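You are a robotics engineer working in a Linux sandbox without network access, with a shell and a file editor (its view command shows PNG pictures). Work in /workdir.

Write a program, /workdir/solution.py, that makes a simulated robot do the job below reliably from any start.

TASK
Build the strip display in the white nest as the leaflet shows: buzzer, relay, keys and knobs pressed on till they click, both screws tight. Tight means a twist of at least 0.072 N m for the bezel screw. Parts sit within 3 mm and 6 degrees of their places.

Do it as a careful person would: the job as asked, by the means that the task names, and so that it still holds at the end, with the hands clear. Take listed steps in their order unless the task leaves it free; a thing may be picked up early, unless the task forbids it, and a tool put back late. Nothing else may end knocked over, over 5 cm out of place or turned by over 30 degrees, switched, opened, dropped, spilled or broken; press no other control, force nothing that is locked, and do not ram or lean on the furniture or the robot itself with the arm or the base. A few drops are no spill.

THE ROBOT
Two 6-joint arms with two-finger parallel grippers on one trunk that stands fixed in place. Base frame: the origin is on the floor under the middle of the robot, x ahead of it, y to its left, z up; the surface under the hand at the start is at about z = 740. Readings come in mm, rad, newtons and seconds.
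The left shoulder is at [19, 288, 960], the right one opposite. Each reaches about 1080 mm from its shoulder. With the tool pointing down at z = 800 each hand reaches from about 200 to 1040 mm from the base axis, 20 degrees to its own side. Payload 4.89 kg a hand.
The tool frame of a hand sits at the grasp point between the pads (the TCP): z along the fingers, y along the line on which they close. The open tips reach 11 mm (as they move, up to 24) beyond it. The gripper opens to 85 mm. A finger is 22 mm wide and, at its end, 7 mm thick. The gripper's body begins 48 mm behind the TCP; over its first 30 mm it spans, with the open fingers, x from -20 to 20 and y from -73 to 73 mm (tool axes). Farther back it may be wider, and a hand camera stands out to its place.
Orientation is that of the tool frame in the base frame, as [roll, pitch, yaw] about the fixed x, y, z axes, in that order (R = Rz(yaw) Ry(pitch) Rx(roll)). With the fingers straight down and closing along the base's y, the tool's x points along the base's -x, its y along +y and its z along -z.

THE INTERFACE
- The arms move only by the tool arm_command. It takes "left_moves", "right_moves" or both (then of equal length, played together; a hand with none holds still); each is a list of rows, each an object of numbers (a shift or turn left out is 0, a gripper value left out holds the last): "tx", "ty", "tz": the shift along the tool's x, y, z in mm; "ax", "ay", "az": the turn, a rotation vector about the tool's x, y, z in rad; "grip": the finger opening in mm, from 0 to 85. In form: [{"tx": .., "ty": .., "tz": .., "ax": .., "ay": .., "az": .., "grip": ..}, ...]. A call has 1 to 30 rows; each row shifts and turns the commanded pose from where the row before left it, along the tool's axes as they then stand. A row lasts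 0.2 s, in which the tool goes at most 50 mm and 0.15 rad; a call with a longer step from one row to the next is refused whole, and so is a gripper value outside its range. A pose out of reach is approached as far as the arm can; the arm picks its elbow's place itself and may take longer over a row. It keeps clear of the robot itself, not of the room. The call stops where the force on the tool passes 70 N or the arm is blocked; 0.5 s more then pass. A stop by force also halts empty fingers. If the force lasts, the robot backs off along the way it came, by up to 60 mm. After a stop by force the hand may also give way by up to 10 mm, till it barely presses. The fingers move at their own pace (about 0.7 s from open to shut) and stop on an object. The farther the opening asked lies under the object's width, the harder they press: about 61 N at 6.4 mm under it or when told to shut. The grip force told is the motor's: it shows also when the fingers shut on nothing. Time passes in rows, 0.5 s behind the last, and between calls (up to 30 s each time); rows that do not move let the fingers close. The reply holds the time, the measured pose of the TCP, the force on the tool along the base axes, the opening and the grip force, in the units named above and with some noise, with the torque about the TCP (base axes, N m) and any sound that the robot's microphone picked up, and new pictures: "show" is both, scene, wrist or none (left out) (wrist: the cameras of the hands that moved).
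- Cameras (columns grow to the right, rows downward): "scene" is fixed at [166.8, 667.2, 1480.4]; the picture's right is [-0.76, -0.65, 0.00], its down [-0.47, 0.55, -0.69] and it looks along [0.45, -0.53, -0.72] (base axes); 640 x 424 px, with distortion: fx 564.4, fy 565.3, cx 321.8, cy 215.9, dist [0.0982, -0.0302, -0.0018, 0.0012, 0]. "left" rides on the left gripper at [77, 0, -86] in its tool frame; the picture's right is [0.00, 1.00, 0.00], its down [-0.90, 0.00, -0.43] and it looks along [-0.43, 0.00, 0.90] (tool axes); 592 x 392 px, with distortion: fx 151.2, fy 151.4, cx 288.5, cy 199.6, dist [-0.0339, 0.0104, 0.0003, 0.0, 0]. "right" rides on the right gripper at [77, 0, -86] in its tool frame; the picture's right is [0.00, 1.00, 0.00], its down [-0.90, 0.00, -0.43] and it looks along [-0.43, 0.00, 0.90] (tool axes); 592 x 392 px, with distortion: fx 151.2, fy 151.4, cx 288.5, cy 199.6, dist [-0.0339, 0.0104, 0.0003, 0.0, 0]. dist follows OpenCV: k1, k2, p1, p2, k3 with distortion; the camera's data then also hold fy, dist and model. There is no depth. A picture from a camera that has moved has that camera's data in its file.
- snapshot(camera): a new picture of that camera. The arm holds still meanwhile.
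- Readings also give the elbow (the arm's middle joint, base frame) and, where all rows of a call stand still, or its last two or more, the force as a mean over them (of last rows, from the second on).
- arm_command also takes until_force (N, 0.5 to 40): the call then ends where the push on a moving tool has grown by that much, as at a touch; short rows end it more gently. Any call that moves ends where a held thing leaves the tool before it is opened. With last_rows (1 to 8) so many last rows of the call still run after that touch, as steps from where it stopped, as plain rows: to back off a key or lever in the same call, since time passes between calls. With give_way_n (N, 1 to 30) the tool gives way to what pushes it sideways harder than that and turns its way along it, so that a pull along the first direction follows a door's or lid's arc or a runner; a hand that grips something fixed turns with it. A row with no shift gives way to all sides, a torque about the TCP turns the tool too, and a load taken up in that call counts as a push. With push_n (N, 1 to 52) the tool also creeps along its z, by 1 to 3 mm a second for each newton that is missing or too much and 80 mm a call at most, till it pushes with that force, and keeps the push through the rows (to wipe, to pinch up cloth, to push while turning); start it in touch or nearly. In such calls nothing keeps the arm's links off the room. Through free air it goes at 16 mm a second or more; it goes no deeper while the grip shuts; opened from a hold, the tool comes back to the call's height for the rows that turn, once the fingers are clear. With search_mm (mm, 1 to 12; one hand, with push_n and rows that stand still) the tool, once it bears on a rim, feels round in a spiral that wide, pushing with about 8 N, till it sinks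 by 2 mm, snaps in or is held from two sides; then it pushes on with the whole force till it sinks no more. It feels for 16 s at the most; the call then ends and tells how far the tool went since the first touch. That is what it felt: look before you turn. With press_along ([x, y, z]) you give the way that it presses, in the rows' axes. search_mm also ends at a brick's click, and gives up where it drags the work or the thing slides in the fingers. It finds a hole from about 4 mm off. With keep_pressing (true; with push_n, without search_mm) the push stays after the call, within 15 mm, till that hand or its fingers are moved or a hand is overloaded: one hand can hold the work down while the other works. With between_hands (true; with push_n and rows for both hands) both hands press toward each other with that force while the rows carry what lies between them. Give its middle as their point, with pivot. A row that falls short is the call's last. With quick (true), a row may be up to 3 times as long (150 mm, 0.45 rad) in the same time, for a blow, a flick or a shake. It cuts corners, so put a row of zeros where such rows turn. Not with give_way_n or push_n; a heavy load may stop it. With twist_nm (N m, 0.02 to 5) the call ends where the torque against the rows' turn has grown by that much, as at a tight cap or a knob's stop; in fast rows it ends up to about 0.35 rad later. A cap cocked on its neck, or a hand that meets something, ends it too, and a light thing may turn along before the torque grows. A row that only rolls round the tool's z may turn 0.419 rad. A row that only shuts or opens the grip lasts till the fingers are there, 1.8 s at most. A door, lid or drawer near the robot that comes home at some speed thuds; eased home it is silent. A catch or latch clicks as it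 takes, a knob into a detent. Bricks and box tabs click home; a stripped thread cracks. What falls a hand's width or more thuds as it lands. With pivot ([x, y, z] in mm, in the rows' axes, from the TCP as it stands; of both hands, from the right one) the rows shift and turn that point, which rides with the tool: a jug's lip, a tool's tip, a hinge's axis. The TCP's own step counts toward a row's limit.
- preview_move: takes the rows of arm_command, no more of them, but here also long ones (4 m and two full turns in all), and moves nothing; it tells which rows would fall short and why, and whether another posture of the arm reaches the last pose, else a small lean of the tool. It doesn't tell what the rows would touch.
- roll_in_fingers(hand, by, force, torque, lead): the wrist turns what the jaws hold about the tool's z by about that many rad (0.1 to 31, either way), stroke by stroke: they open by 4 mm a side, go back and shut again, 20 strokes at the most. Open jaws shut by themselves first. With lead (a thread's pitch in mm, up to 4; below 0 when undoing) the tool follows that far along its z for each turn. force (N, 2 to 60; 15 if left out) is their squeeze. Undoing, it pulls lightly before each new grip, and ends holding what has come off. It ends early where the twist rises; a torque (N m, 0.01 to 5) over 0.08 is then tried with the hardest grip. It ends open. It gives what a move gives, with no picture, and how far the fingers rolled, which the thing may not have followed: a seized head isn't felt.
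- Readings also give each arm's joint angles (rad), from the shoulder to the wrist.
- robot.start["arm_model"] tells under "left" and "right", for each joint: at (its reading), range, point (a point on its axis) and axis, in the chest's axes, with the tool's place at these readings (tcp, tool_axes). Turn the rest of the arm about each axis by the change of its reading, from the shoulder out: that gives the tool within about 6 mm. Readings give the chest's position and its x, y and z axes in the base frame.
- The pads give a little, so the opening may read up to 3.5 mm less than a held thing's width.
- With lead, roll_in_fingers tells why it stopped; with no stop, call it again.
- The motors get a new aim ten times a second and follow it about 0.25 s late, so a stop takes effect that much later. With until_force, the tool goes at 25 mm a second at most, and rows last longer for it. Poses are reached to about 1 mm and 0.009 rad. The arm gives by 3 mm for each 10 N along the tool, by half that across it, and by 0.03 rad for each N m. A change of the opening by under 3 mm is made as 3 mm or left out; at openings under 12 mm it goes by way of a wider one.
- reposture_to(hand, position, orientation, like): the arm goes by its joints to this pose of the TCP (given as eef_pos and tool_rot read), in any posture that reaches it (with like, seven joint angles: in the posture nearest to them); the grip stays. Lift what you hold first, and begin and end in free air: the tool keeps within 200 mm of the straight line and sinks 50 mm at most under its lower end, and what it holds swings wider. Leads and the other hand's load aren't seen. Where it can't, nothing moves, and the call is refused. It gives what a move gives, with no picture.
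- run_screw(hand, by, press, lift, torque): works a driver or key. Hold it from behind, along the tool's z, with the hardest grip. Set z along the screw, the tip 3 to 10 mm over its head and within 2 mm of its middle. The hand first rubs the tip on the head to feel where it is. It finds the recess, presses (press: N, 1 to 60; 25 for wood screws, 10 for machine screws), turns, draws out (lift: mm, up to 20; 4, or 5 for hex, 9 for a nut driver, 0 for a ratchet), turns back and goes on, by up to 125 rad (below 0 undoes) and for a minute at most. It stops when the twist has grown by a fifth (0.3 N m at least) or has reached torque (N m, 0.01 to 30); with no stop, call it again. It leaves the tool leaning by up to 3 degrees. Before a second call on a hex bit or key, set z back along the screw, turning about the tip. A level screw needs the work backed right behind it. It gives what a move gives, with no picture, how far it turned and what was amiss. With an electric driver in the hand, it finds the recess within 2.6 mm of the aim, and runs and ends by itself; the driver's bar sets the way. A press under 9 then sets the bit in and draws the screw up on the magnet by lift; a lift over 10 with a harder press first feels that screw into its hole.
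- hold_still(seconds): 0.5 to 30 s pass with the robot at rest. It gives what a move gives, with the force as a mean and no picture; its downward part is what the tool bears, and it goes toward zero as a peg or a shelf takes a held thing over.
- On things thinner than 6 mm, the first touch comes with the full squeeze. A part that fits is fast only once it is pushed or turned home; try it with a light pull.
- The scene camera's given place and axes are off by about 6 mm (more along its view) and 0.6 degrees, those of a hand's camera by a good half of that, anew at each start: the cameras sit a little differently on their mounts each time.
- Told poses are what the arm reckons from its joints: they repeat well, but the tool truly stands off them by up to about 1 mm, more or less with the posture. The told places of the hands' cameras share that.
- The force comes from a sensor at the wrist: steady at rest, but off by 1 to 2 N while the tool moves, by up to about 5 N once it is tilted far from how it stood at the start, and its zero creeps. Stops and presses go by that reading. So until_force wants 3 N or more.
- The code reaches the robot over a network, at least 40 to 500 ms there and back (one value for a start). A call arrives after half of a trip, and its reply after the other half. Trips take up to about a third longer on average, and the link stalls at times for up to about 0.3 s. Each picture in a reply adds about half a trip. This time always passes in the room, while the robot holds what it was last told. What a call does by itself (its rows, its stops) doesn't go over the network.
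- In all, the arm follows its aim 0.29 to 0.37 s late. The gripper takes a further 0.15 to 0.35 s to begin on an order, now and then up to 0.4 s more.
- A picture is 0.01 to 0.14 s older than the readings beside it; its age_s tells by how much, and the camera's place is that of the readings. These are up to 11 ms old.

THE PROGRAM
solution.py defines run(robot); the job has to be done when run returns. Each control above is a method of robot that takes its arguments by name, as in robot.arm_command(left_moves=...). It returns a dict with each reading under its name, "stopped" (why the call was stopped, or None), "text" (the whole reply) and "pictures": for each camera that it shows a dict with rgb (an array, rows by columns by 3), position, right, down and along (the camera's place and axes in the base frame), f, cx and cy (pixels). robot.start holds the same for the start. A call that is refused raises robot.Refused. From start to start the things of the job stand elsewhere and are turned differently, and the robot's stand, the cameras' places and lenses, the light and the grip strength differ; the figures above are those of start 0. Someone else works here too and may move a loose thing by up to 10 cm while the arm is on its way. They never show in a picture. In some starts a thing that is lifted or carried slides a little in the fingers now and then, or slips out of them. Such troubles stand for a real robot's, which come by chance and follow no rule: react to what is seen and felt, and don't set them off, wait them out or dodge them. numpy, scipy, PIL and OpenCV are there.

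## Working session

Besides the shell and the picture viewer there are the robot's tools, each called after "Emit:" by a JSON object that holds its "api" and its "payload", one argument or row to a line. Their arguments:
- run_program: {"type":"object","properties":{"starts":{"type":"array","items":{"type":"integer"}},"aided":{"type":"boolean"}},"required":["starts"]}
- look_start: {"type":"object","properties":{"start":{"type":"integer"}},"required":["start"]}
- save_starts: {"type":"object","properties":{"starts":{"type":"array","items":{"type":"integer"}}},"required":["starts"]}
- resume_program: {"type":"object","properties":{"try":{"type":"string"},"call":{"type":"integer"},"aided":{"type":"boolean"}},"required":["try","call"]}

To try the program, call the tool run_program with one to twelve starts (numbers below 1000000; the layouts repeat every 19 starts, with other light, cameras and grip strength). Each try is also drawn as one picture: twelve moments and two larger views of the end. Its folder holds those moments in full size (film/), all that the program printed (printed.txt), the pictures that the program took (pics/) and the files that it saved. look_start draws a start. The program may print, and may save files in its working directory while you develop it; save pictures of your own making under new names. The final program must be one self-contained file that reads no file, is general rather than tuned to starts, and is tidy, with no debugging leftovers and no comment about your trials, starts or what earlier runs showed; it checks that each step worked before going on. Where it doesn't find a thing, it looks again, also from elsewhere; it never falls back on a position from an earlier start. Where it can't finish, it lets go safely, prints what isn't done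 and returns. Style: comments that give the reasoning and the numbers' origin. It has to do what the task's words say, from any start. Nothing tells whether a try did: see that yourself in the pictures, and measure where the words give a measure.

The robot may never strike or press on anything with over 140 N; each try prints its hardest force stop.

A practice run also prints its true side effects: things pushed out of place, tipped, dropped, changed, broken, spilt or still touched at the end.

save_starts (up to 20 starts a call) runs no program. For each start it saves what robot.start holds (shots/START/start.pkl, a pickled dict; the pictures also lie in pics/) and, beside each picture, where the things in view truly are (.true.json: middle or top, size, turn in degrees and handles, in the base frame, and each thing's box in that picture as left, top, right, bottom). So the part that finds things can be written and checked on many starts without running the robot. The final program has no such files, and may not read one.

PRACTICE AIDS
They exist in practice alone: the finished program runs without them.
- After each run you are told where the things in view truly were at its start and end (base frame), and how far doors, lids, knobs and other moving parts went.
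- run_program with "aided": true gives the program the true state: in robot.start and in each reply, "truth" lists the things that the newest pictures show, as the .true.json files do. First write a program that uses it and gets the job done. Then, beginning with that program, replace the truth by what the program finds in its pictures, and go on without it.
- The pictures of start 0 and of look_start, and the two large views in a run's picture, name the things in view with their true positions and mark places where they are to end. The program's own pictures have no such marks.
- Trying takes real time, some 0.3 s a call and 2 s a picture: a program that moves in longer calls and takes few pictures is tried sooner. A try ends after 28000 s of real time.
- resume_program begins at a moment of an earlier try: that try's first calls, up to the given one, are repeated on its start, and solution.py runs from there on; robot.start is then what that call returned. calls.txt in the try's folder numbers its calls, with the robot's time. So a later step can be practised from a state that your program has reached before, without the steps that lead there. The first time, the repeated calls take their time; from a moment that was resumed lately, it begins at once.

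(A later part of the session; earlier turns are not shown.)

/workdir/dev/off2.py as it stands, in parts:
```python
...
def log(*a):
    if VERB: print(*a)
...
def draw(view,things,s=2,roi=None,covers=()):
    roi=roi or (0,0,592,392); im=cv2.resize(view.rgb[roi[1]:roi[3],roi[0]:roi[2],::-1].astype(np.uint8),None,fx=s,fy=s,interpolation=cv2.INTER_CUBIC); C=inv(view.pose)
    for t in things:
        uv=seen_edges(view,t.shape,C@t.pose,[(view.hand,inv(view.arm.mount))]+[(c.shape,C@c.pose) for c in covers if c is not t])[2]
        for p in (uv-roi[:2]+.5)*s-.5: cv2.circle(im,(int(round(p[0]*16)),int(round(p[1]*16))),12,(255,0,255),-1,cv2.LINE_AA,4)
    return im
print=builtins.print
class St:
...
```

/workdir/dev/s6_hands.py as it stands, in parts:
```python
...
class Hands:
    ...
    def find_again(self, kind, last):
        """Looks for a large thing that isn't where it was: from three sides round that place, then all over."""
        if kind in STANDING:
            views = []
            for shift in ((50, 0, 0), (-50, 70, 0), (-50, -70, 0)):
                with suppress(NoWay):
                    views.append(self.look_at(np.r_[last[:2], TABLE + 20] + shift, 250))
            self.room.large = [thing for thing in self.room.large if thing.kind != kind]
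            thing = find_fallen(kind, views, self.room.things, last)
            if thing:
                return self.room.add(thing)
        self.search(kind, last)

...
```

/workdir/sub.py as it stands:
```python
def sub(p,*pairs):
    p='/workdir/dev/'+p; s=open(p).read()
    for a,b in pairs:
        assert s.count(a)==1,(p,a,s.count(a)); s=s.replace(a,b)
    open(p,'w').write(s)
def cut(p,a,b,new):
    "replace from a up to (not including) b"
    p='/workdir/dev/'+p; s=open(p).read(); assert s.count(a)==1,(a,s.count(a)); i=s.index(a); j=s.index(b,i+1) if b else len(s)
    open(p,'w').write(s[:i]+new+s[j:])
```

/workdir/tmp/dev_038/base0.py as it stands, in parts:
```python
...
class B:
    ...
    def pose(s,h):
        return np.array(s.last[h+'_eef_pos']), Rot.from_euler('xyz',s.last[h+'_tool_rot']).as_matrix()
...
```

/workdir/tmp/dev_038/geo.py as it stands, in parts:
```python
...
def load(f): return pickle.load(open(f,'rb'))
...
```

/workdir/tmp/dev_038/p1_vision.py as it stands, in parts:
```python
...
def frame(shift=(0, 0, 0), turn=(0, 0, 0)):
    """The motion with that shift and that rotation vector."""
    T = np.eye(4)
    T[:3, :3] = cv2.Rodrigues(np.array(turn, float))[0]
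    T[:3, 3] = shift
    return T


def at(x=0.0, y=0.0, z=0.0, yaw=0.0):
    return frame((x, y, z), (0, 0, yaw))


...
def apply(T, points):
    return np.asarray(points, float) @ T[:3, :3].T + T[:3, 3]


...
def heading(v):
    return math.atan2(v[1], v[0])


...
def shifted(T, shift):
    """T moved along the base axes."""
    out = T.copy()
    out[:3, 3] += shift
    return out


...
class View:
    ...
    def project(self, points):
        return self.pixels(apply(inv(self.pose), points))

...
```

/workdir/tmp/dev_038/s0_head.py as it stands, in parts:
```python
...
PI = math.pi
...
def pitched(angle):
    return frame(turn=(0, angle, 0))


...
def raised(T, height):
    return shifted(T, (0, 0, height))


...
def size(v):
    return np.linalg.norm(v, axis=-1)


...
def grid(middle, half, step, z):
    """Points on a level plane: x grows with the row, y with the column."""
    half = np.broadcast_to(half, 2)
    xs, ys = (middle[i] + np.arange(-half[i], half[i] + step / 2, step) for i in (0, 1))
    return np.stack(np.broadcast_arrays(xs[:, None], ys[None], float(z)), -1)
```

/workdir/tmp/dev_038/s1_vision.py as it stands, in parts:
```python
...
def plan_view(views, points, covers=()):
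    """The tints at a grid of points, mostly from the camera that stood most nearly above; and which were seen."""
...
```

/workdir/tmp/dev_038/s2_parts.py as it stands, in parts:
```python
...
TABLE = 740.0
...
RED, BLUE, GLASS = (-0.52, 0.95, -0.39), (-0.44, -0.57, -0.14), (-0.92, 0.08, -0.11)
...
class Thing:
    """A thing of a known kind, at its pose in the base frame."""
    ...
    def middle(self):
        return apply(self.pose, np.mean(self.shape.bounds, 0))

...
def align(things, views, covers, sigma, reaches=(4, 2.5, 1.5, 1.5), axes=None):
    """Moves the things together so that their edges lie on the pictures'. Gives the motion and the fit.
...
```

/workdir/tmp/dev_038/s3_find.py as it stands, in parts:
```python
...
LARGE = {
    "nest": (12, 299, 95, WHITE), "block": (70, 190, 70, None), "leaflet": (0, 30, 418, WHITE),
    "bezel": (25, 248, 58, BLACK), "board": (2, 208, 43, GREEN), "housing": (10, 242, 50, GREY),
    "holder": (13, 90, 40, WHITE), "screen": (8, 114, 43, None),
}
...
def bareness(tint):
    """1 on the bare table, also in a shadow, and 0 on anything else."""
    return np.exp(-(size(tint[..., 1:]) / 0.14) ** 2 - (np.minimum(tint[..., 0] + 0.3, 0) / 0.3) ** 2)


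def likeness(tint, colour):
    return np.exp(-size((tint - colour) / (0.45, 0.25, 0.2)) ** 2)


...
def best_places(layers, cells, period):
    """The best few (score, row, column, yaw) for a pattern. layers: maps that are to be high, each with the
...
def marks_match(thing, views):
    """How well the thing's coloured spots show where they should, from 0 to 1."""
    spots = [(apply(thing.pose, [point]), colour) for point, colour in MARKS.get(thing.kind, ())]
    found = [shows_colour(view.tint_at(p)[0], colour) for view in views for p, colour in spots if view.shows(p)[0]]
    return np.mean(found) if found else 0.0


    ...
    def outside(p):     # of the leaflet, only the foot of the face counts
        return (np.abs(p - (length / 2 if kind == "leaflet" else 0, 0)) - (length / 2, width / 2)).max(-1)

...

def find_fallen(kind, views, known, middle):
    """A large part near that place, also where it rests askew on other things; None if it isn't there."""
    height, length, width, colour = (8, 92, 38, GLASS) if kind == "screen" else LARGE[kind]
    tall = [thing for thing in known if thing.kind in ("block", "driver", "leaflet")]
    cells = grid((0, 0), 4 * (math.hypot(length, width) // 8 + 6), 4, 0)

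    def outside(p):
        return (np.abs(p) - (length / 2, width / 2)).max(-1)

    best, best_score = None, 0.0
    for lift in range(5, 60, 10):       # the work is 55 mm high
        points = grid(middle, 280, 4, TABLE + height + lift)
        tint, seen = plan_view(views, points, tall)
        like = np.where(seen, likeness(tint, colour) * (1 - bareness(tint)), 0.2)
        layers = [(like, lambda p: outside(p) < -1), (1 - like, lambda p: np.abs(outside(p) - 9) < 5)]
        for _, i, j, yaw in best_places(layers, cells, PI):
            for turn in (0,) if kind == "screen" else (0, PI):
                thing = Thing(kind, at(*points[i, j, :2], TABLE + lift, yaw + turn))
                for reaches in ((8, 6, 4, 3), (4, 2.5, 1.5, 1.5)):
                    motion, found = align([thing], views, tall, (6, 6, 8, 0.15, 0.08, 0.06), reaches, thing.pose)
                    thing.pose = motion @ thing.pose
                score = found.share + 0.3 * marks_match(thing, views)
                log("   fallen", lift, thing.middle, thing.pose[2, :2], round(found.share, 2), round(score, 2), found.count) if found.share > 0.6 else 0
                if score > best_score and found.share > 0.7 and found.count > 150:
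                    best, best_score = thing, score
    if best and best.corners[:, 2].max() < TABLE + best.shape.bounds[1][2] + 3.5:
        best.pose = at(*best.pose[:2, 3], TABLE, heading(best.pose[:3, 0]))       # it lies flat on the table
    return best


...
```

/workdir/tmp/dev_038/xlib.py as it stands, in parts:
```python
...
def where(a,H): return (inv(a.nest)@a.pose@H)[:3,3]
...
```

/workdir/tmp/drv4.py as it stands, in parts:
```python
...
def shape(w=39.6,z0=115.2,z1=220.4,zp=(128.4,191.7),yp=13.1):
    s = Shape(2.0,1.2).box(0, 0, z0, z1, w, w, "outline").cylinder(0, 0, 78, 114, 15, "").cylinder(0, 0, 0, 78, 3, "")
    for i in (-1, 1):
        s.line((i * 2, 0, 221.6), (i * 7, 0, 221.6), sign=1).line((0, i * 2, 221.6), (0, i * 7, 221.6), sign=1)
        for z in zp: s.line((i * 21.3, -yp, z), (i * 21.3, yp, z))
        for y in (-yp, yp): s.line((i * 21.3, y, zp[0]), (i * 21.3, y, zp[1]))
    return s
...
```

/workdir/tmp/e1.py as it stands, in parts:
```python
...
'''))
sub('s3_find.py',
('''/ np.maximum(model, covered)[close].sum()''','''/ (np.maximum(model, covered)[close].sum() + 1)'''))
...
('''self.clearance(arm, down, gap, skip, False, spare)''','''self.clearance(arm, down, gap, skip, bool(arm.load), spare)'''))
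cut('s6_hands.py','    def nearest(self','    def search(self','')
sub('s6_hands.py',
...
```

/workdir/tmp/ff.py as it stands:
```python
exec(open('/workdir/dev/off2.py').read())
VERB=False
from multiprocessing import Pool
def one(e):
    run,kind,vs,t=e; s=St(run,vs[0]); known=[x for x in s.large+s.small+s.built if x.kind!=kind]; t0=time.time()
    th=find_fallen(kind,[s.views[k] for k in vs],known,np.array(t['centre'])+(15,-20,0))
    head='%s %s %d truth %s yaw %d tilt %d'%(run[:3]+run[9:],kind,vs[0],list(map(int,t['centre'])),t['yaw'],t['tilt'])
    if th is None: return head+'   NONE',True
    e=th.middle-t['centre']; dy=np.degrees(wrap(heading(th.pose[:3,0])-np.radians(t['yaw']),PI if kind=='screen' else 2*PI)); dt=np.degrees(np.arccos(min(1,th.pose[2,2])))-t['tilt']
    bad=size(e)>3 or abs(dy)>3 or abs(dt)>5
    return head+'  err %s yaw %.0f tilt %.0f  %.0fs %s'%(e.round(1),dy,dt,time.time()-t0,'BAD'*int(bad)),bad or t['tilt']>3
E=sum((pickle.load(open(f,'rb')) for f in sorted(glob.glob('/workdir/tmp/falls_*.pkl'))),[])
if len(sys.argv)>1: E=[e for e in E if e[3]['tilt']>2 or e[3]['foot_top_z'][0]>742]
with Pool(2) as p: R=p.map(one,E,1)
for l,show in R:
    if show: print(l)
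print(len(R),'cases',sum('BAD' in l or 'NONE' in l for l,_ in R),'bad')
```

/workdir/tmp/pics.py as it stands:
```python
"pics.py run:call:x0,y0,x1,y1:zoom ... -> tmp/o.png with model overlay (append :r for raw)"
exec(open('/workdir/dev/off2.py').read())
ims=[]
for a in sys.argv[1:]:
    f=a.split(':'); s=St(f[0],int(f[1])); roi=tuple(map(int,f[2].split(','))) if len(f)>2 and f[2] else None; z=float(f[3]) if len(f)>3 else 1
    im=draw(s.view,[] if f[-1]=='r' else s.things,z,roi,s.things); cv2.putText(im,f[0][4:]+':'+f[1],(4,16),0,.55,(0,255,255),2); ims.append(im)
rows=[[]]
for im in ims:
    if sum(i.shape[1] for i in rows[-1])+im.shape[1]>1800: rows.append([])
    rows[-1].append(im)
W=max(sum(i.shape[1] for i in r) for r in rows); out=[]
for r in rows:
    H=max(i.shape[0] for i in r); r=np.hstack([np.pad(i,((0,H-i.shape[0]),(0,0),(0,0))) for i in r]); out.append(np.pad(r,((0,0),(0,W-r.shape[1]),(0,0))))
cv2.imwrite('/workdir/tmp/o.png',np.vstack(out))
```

```bash
cd /workdir && python3 - <<'E'
from sub import *
cut('s3_find.py','    best, best_score = None, 0.0\n    for lift in range(5, 60, 10):','    if best and best.corners','''    def laid_on(pose, covers):
        thing = Thing(kind, pose)
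        for reaches in ((8, 6, 4, 3), (4, 2.5, 1.5, 1.5)):
            motion, found = align([thing], views, covers, (6, 6, 8, 0.15, 0.08, 0.06), reaches, thing.pose)
            thing.pose = motion @ thing.pose
        return found.share * min(1, found.count / 250) + 0.3 * marks_match(thing, views), thing

    fits = []
    for lift in range(5, 60, 10):       # the work is 55 mm high
        points = grid(middle, 280, 4, TABLE + height + lift)
        tint, seen = plan_view(views, points, tall)
        like = np.where(seen, likeness(tint, colour) * (1 - bareness(tint)), 0.2)
        layers = [(like, lambda p: outside(p) < -1), (1 - like, lambda p: np.abs(outside(p) - 9) < 5)]
        fits += [laid_on(at(*points[i, j, :2], TABLE + lift, yaw), tall) for _, i, j, yaw in best_places(layers, cells, PI)]
    # Near the right place a wrong slope or the wrong end fits fairly too, so these are all tried there.
    rough, best, best_score = [], None, 0.62
    for _, thing in sorted(fits, key=lambda pair: -pair[0]):
        if len(rough) < 2 and all(size(other.middle - thing.middle) > 25 for other in rough):
            rough.append(thing)
    for thing, turn, roll, lift in product(rough, (0,) if kind == "screen" else (0, PI), (0, -0.3, 0.3, -0.6, 0.6), (0, -7, 7)):
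        face = at(*apply(thing.pose, (0, 0, height)), heading(thing.pose[:3, 0])) @ pitched(-math.asin(thing.pose[2, 0]))
        score, found = laid_on(raised(face, lift) @ frame(turn=(roll, 0, 0)) @ at(z=-height, yaw=turn), known)
        if score > best_score and apply(found.pose, found.shape.points)[:, 2].min() > TABLE - 4:
            best, best_score = found, score
    log("   fallen", best and (best.middle, best.pose[2, :2]), round(best_score, 2))
    SC.append(best_score) if 'SC' in globals() else 0
''')
E
cat sub.py | head -20; sed -n 113,150p dev/s3_find.py | tail -8
sed -i "s/^VERB=False/VERB=False; SC=[]/; s/%.0fs %s'%(e.round(1),dy,dt,time.time()-t0,/%.0fs sc %.2f %s'%(e.round(1),dy,dt,time.time()-t0,SC[-1],/" tmp/ff.py
OMP_NUM_THREADS=1 OPENBLAS_NUM_THREADS=1 timeout 570 python3 tmp/ff.py t
```

```text
def sub(p,*pairs):
    p='/workdir/dev/'+p; s=open(p).read()
    for a,b in pairs:
        assert s.count(a)==1,(p,a,s.count(a)); s=s.replace(a,b)
    open(p,'w').write(s)
def cut(p,a,b,new):
    "replace from a up to (not including) b"
    p='/workdir/dev/'+p; s=open(p).read(); assert s.count(a)==1,(a,s.count(a)); i=s.index(a); j=s.index(b,i+1) if b else len(s)
    open(p,'w').write(s[:i]+new+s[j:])
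        score, found = laid_on(raised(face, lift) @ frame(turn=(roll, 0, 0)) @ at(z=-height, yaw=turn), known)
        if score > best_score and apply(found.pose, found.shape.points)[:, 2].min() > TABLE - 4:
            best, best_score = found, score
    log("   fallen", best and (best.middle, best.pose[2, :2]), round(best_score, 2))
    SC.append(best_score) if 'SC' in globals() else 0
    if best and best.corners[:, 2].max() < TABLE + best.shape.bounds[1][2] + 3.5:
        best.pose = at(*best.pose[:2, 3], TABLE, heading(best.pose[:3, 0]))       # it lies flat on the table
    return best
0390 housing 41 truth [730, 5, 761] yaw -100 tilt 14  err [-0.9  0.5  1. ] yaw 0 tilt 0  12s sc 1.26 
0390 housing 60 truth [717, 124, 763] yaw -85 tilt 4  err [-0.7  0.2  1. ] yaw -0 tilt 1  11s sc 1.13 
0390 screen 563 truth [569, 17, 750] yaw -90 tilt 18   NONE
0390 screen 641 truth [569, 17, 750] yaw -90 tilt 18  err [-0.3 -0.2  1. ] yaw 0 tilt 0  5s sc 1.00 
0391 screen 405 truth [466, 28, 750] yaw 90 tilt 17  err [ 0.2 -0.1  0.6] yaw 1 tilt 1  6s sc 0.99 
0391 bezel 466 truth [438, 107, 759] yaw -78 tilt 4  err [-0.9  0.2  0.3] yaw 0 tilt 1  14s sc 0.97 
0392 housing 51 truth [698, 6, 764] yaw -90 tilt 23  err [ 0.  24.5  0.9] yaw -180 tilt 0  11s sc 0.66 BAD
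0392 bezel 706 truth [788, 47, 752] yaw -89 tilt 180  err [-160.8  -41.2    2.5] yaw 178 tilt -165  14s sc 0.75 BAD
0393 housing 52 truth [660, -95, 761] yaw -91 tilt 14  err [-0.7 -0.3  1. ] yaw 0 tilt 0  14s sc 1.27 
0393 board 88 truth [518, -62, 764] yaw -91 tilt 16  err [-4.3  0.4  4.9] yaw 0 tilt -14  11s sc 1.07 BAD
0394 housing 64 truth [697, -44, 764] yaw -90 tilt 24   NONE
0394 housing 100 truth [635, -84, 771] yaw 90 tilt 2   NONE
0395 board 55 truth [561, 199, 761] yaw -88 tilt 13  err [-0.6 -0.2  0.5] yaw -0 tilt -2  12s sc 1.28 
0395 board 138 truth [636, 100, 778] yaw -90 tilt 0  err [-4.8  0.7 18.1] yaw -1 tilt 4  8s sc 0.80 BAD
0395 screen 712 truth [626, 119, 783] yaw 90 tilt 19  err [-0.   0.8  0.5] yaw -0 tilt 0  4s sc 0.96 
0395 screen 723 truth [565, 113, 750] yaw 90 tilt 16  err [ 0.8  0.8 -0.1] yaw -0 tilt 1  5s sc 0.94 
0396 housing 50 truth [567, -25, 760] yaw -94 tilt 13  err [-0.  -0.7  2. ] yaw 0 tilt 0  13s sc 1.18 
0397 screen 322 truth [601, -111, 750] yaw 90 tilt 18  err [ 0.5 -0.9  1. ] yaw 0 tilt 0  4s sc 0.97 
24 cases 7 bad
```

```bash
cd /workdir && cat > tmp/fv.py <<'E'
exec(open('/workdir/dev/off2.py').read())
VERB=False
E=sum((pickle.load(open(f,'rb')) for f in sorted(glob.glob('/workdir/tmp/falls_*.pkl'))),[])
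rows=[]
for key in sys.argv[1:]:
    run,kind,vs,t=next(e for e in E if '%s%s:%d'%(e[0][:3],e[0][9:],e[2][0])==key)
    s=St(run,vs[0]); known=[x for x in s.large+s.small+s.built if x.kind!=kind]; views=[s.views[k] for k in vs]; res=[]
    for sg in (-1,1):
        th=Thing(kind,at(yaw=np.radians(t['yaw']))@frame(turn=(sg*np.radians(t['tilt']),0,0))); th.pose=shifted(th.pose,t['centre']-th.middle)
        for cov in (known,[]):
            m,f=align([th],views,cov,(1,1,1,.02,.02,.01),(2,1.5,1.5),th.pose); res.append((f.share,f.count,sg,len(cov),Thing(kind,m@th.pose)))
    print(key,[(round(r[0],2),r[1],r[2],r[3]) for r in res]); th=max(res,key=lambda r:r[0]*min(1,r[1]/200))[4]; print('   marks',marks_match(th,views),[round(size(v.eye-th.middle)) for v in views])
    ims=[]
    for v in views:
        c=v.project(th.middle[None])[0].astype(int); x0,y0=np.clip(c-(100,65),0,(392,262)); ims.append(draw(v,[th],2.6,(x0,y0,x0+200,y0+130),known))
    rows.append(np.hstack(ims))
cv2.imwrite('/workdir/tmp/o.png',np.vstack(rows))
E
rm -f tmp/o.png; python3 tmp/fv.py 0390:563 0392:51 0393:88 0394:100 0395:138
```

```text
0390:563 [(0.79, 605, -1, 23), (0.8, 954, -1, 0), (0.98, 954, 1, 23), (0.98, 954, 1, 0)]
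   marks 0.0 [249, 255, 253]
0392:51 [(0.92, 1361, -1, 21), (0.92, 1361, -1, 0), (0.43, 1145, 1, 21), (0.59, 1362, 1, 0)]
   marks 1.0 [229, 243, 251]
0393:88 [(0.84, 1209, -1, 20), (0.84, 1209, -1, 0), (0.55, 1184, 1, 20), (0.56, 1209, 1, 0)]
   marks 1.0 [231, 253, 236]
0394:100 [(0.95, 1229, -1, 22), (0.95, 1229, -1, 0), (0.95, 1228, 1, 22), (0.95, 1228, 1, 0)]
   marks 1.0 [223, 245, 228]
0395:138 [(0.94, 863, -1, 21), (0.82, 1271, -1, 0), (0.94, 863, 1, 21), (0.82, 1271, 1, 0)]
   marks 0.9887623793434958 [219, 236, 228]
```

View /workdir/tmp/o.png

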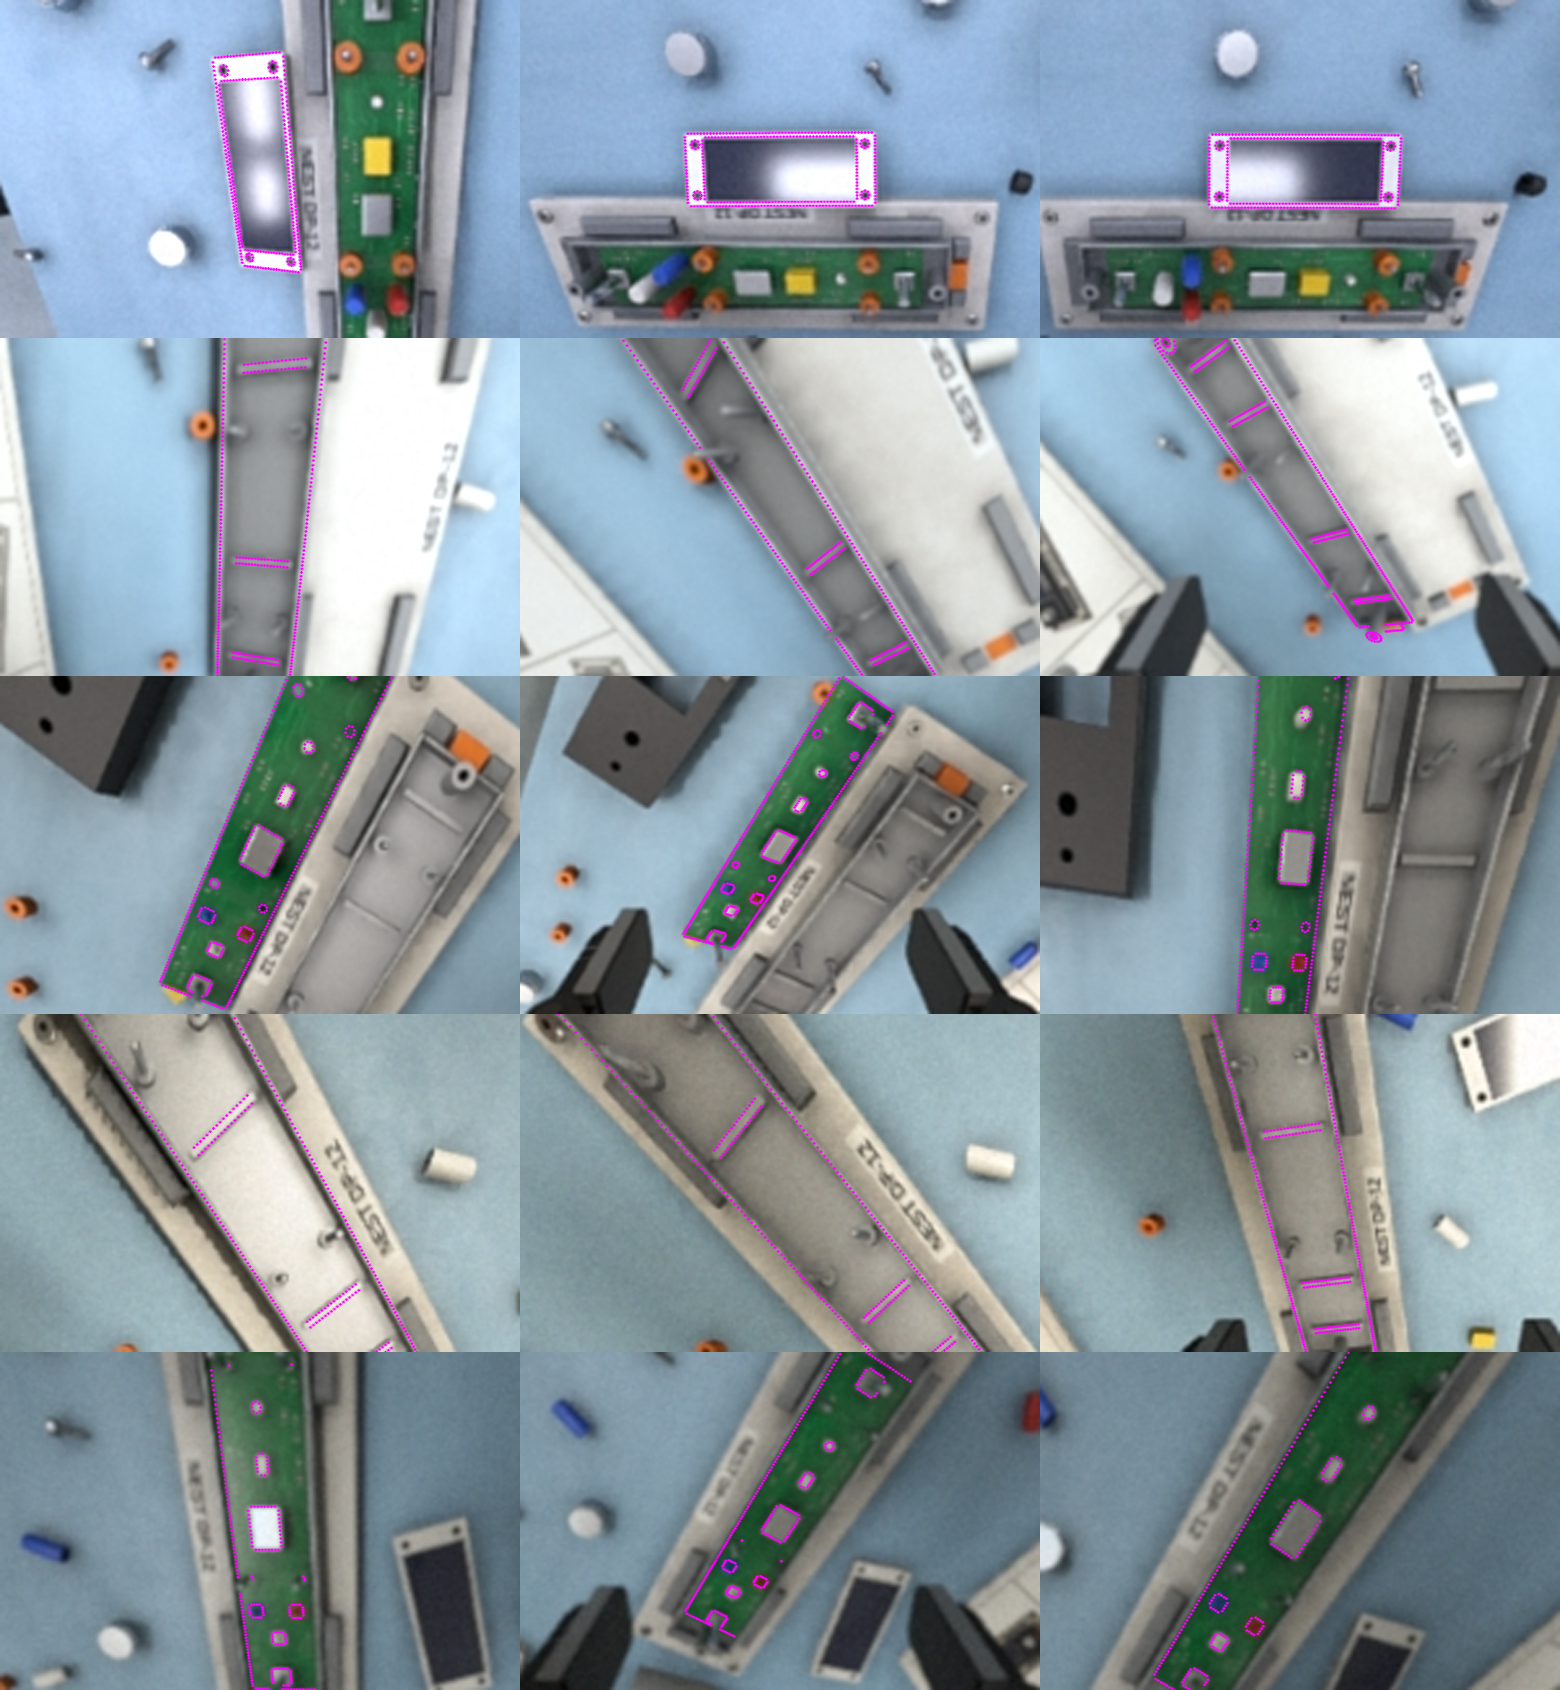

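```bash
cd /workdir && python3 - <<'E'
from sub import *
cut('s3_find.py','def find_fallen(','    if best and best.corners','''def find_fallen(last, views, known):
    """A large part near where it was last, also where it rests askew on other things; None if it isn't there."""
    kind, chance = last.kind, np.random.default_rng(0)
    height, length, width, colour = LARGE[kind]
    tall = [thing for thing in known if thing.kind in ("block", "driver", "leaflet")]
    cells = grid((0, 0), 4 * (math.hypot(length, width) // 8 + 6), 4, 0)

    def outside(p):
        return (np.abs(p) - (length / 2, width / 2)).max(-1)

    def laid_on(pose, reaches):
        thing = Thing(kind, pose)
        motion, found = align([thing], views, known, (6, 6, 8, 0.15, 0.08, 0.06), reaches, pose)
        thing.pose = motion @ pose
        # Edges that other things hide can't speak against a pose, so the more are hidden, the less it counts.
        shown = min(1, found.count / len(views) / len(thing.shape.points)) * (pose[2, 3] > TABLE - 5)
        return found.share * shown ** 0.4 + 0.3 * marks_match(thing, views), thing

    poses = [last.pose]
    for lift in range(5, 60, 10):       # the work is 55 mm high
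        points = grid(last.middle, 280, 4, TABLE + height + lift)
        tint, seen = plan_view(views, points, tall)
        maps = [np.where(seen, likeness(tint, colour or GLASS) * (1 - bareness(tint)), 0.2)]
        if lift < 10:       # glare may hide its colour, but it shows on the table all the same
            tint, seen = plan_view(views, points, known)
            maps.append(np.where(seen, 1 - bareness(tint), 0.3))
        for like in maps:
            layers = [(like, lambda p: outside(p) < -1), (1 - like, lambda p: np.abs(outside(p) - 9) < 5)]
            poses += [at(*points[i, j, :2], TABLE + lift, yaw) for _, i, j, yaw in best_places(layers, cells, PI)]
    fits = [laid_on(pose, (8, 6, 4, 3, 2, 1.5)) for pose in poses]
    # Near the right place a wrong slope or the wrong end fits fairly too: the best fits are shaken and laid on anew.
    for shake in np.linspace(1.5, 0.4, 200):
        fits.sort(key=lambda pair: -pair[0])
        pose = fits[int(chance.exponential(3 * shake)) % len(fits)][1].pose @ at(yaw=PI * (chance.random() < 0.3))
        fit = laid_on(pose @ frame(*shake * chance.normal(0, ((10, 3, 4), (0.2, 0.02, 0.02)))), (4, 2.5, 1.5, 1.5))
        twins = [pair for pair in fits if size(pair[1].corners - fit[1].corners).max() < 4]
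        fits = [pair for pair in fits if pair not in twins] + [max(twins + [fit], key=lambda pair: pair[0])]
    score, best = max(fits, key=lambda pair: pair[0])
    log("   fallen", best.middle, best.pose[2, :2], round(score, 2))
    SC.append(score) if 'SC' in globals() else 0
    best = best if score > 0.7 else None
''')
sub('s6_hands.py',('thing = find_fallen(kind, views, self.room.things, last)','thing = find_fallen(last, views, self.room.things)'))
E
python3 - <<'E'
s=open('/workdir/tmp/ff.py').read()
s=s.replace("th=find_fallen(kind,[s.views[k] for k in vs],known,np.array(t['centre'])+(15,-20,0))","th=find_fallen(Thing(kind,at(t['centre'][0]+25,t['centre'][1]-30,790,np.radians(t['yaw']+15))),[s.views[k] for k in vs],known)")
s=s.replace("head+'   NONE'","head+'   NONE %.2f'%SC[-1]")
open('/workdir/tmp/ff.py','w').write(s)
E
OMP_NUM_THREADS=1 OPENBLAS_NUM_THREADS=1 timeout 570 python3 tmp/ff.py t
```

```text
0390 housing 41 truth [730, 5, 761] yaw -100 tilt 14  err [-0.9  0.5  1. ] yaw 0 tilt 0  20s sc 1.18 
0390 housing 60 truth [717, 124, 763] yaw -85 tilt 4  err [-0.7  0.2  1. ] yaw -0 tilt 1  20s sc 1.08 
0390 screen 563 truth [569, 17, 750] yaw -90 tilt 18  err [-0.4 -0.5  0.8] yaw 0 tilt 1  14s sc 0.98 
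0390 screen 641 truth [569, 17, 750] yaw -90 tilt 18  err [-0.3 -0.2  1. ] yaw 0 tilt 0  15s sc 1.00 
0391 screen 405 truth [466, 28, 750] yaw 90 tilt 17  err [ 0.2 -0.1  0.6] yaw 1 tilt 1  15s sc 0.99 
0391 bezel 466 truth [438, 107, 759] yaw -78 tilt 4  err [-0.9  0.2  0.3] yaw 0 tilt 1  21s sc 0.97 
0392 housing 51 truth [698, 6, 764] yaw -90 tilt 23  err [ 0.1 -0.4  1. ] yaw 0 tilt 0  20s sc 1.19 
0392 bezel 706 truth [788, 47, 752] yaw -89 tilt 180   NONE 0.67
0393 housing 52 truth [660, -95, 761] yaw -91 tilt 14  err [-0.7 -0.3  1. ] yaw 0 tilt 0  20s sc 1.22 
0393 board 88 truth [518, -62, 764] yaw -91 tilt 16  err [-1.4  0.3  0.3] yaw 0 tilt -3  17s sc 1.11 
0394 housing 64 truth [697, -44, 764] yaw -90 tilt 24  err [-0.3  0.4  1.2] yaw -0 tilt -1  20s sc 1.22 
0395 board 55 truth [561, 199, 761] yaw -88 tilt 13  err [-0.6 -0.2  0.5] yaw -0 tilt -2  18s sc 1.27 
0395 board 83 truth [635, 100, 778] yaw -90 tilt 0  err [-0.7  0.8  1.1] yaw 0 tilt 5  18s sc 1.16 BAD
0395 screen 712 truth [626, 119, 783] yaw 90 tilt 19  err [-0.   0.9  0.5] yaw -0 tilt 0  15s sc 0.96 
0395 screen 723 truth [565, 113, 750] yaw 90 tilt 16  err [ 0.7  0.8 -0. ] yaw -0 tilt 1  15s sc 0.96 
0396 housing 50 truth [567, -25, 760] yaw -94 tilt 13  err [-0.  -0.7  2. ] yaw 0 tilt 0  20s sc 1.12 
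0397 screen 322 truth [601, -111, 750] yaw 90 tilt 18  err [ 0.6 -0.9  1.1] yaw 0 tilt -0  13s sc 0.99 
24 cases 2 bad
```

```bash
cd /workdir && grep -h "inspect board" runs/03[689]_*/log.txt | cut -c1-110; ./lg 039_start5 70 83 120 | grep -v " see "; rm -f tmp/o.png; python3 tmp/pics.py 039_start5:81:150,60,450,260:3 039_start5:82:150,60,450,260:3
```

```text
#61   inspect board [ 1.19 -0.25  0.17] [-7.03 -1.18 -1.32] 0.98 588
#58   inspect board [ 0.81 -0.55 -0.21] [-7.3  -1.52 -1.58] 0.97 596
#58   inspect board [-0.09  0.09  0.2 ] [-2.98  2.29  0.24] 0.94 775
#58   inspect board [ 0.11 -0.61 -0.64] [32.12  0.72 -0.15] 0.79 702
#58   inspect board [ 0.7  -0.76 -0.01] [-17.42  -8.24   0.64] 0.75 781
#58   inspect board [ 0.48 -0.33  0.14] [-3.92  2.97 -2.85] 0.98 723
#58   inspect board [0.29 0.14 0.19] [2.61 2.74 0.82] 0.77 775
#60   inspect board [ 0.71 -0.22  0.2 ] [ 9.39 -0.03 -0.32] 0.99 575
#70   inspect board [ 0.26 -0.23  0.29] [ 3.57  3.67 -3.56] 0.91 676
#61   inspect board [0.2  0.48 0.44] [ 4.81 -5.06  1.09] 0.83 673
#61   inspect board [0.28 0.06 0.27] [ 2.03  1.77 -2.22] 0.98 685
#60   inspect board [ 0.53 -0.83  0.23] [-0.09  3.83  1.96] 0.8 699
#60   inspect board [ 0.24 -0.36  0.57] [-5.36 -1.2   2.27] 0.83 772
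#73   inspect board [-1.21 -0.13  2.14] [107.47  -0.95   0.04] 0.92 771
#90   inspect board [0.92 0.46 0.46] [-2.45 -7.34 -2.83] 0.96 555
#61   inspect board [0.27 0.28 0.18] [17.22 -1.63  0.63] 0.99 574
#112   inspect board [-0.2  -0.51  0.53] [7.73 1.01 3.64] 0.78 770
#70   inspect board [0.79 0.31 0.65] [2.53 2.85 2.82] 0.88 608
#126   inspect board [0.25 0.2  0.36] [9.11 0.63 2.75] 0.79 668
#82   inspect board [-1.35 -0.06  3.51] [134.87  -2.33  -3.25] 0.87 779
#99   inspect board [ 1.3  -0.24  0.14] [-62.87   0.06  11.68] 0.75 628
#116   inspect board [ 1.69 -0.27  0.11] [-120.12   -3.07   -1.55] 0.7 556
#137   inspect board [0.27 0.08 0.77] [-80.95  -1.43   0.07] 0.64 754
#154   inspect board [ 0.8  -0.06  0.31] [18.47  1.54 -3.96] 0.98 576
#105   inspect board [ 0.54 -0.06  0.27] [9.32 3.24 3.11] 0.92 620
#77   inspect board [0.36 0.81 0.35] [ -1.21   0.83 -16.72] 0.96 618
#70 take board [0.15 0.05] 0.98
#73 gap 16.0 16 [0. 0. 0.3]
#75 work [0.28 0.8 0.14] 4.1 0.98 315
#75 load board 0 0 [-0.38 -0.02 0.07] [3.21 5.58 0.48] 0.95 260
#76 load board 0 0 [0.02 0.13 0.06] [ 1.08 -1.04 -0.75] 0.95 260
#76 work [ 0.6 0.71 -0.01] -0.9 1.0 43
#78 at [-0.01 -0.01 0.06] [-1.1 0. 4. ]
#82 inspect board [-1.35 -0.06 3.51] [134.87 -2.33 -3.25] 0.87 779
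#82 Again, since the board doesn't sit as it should.
```

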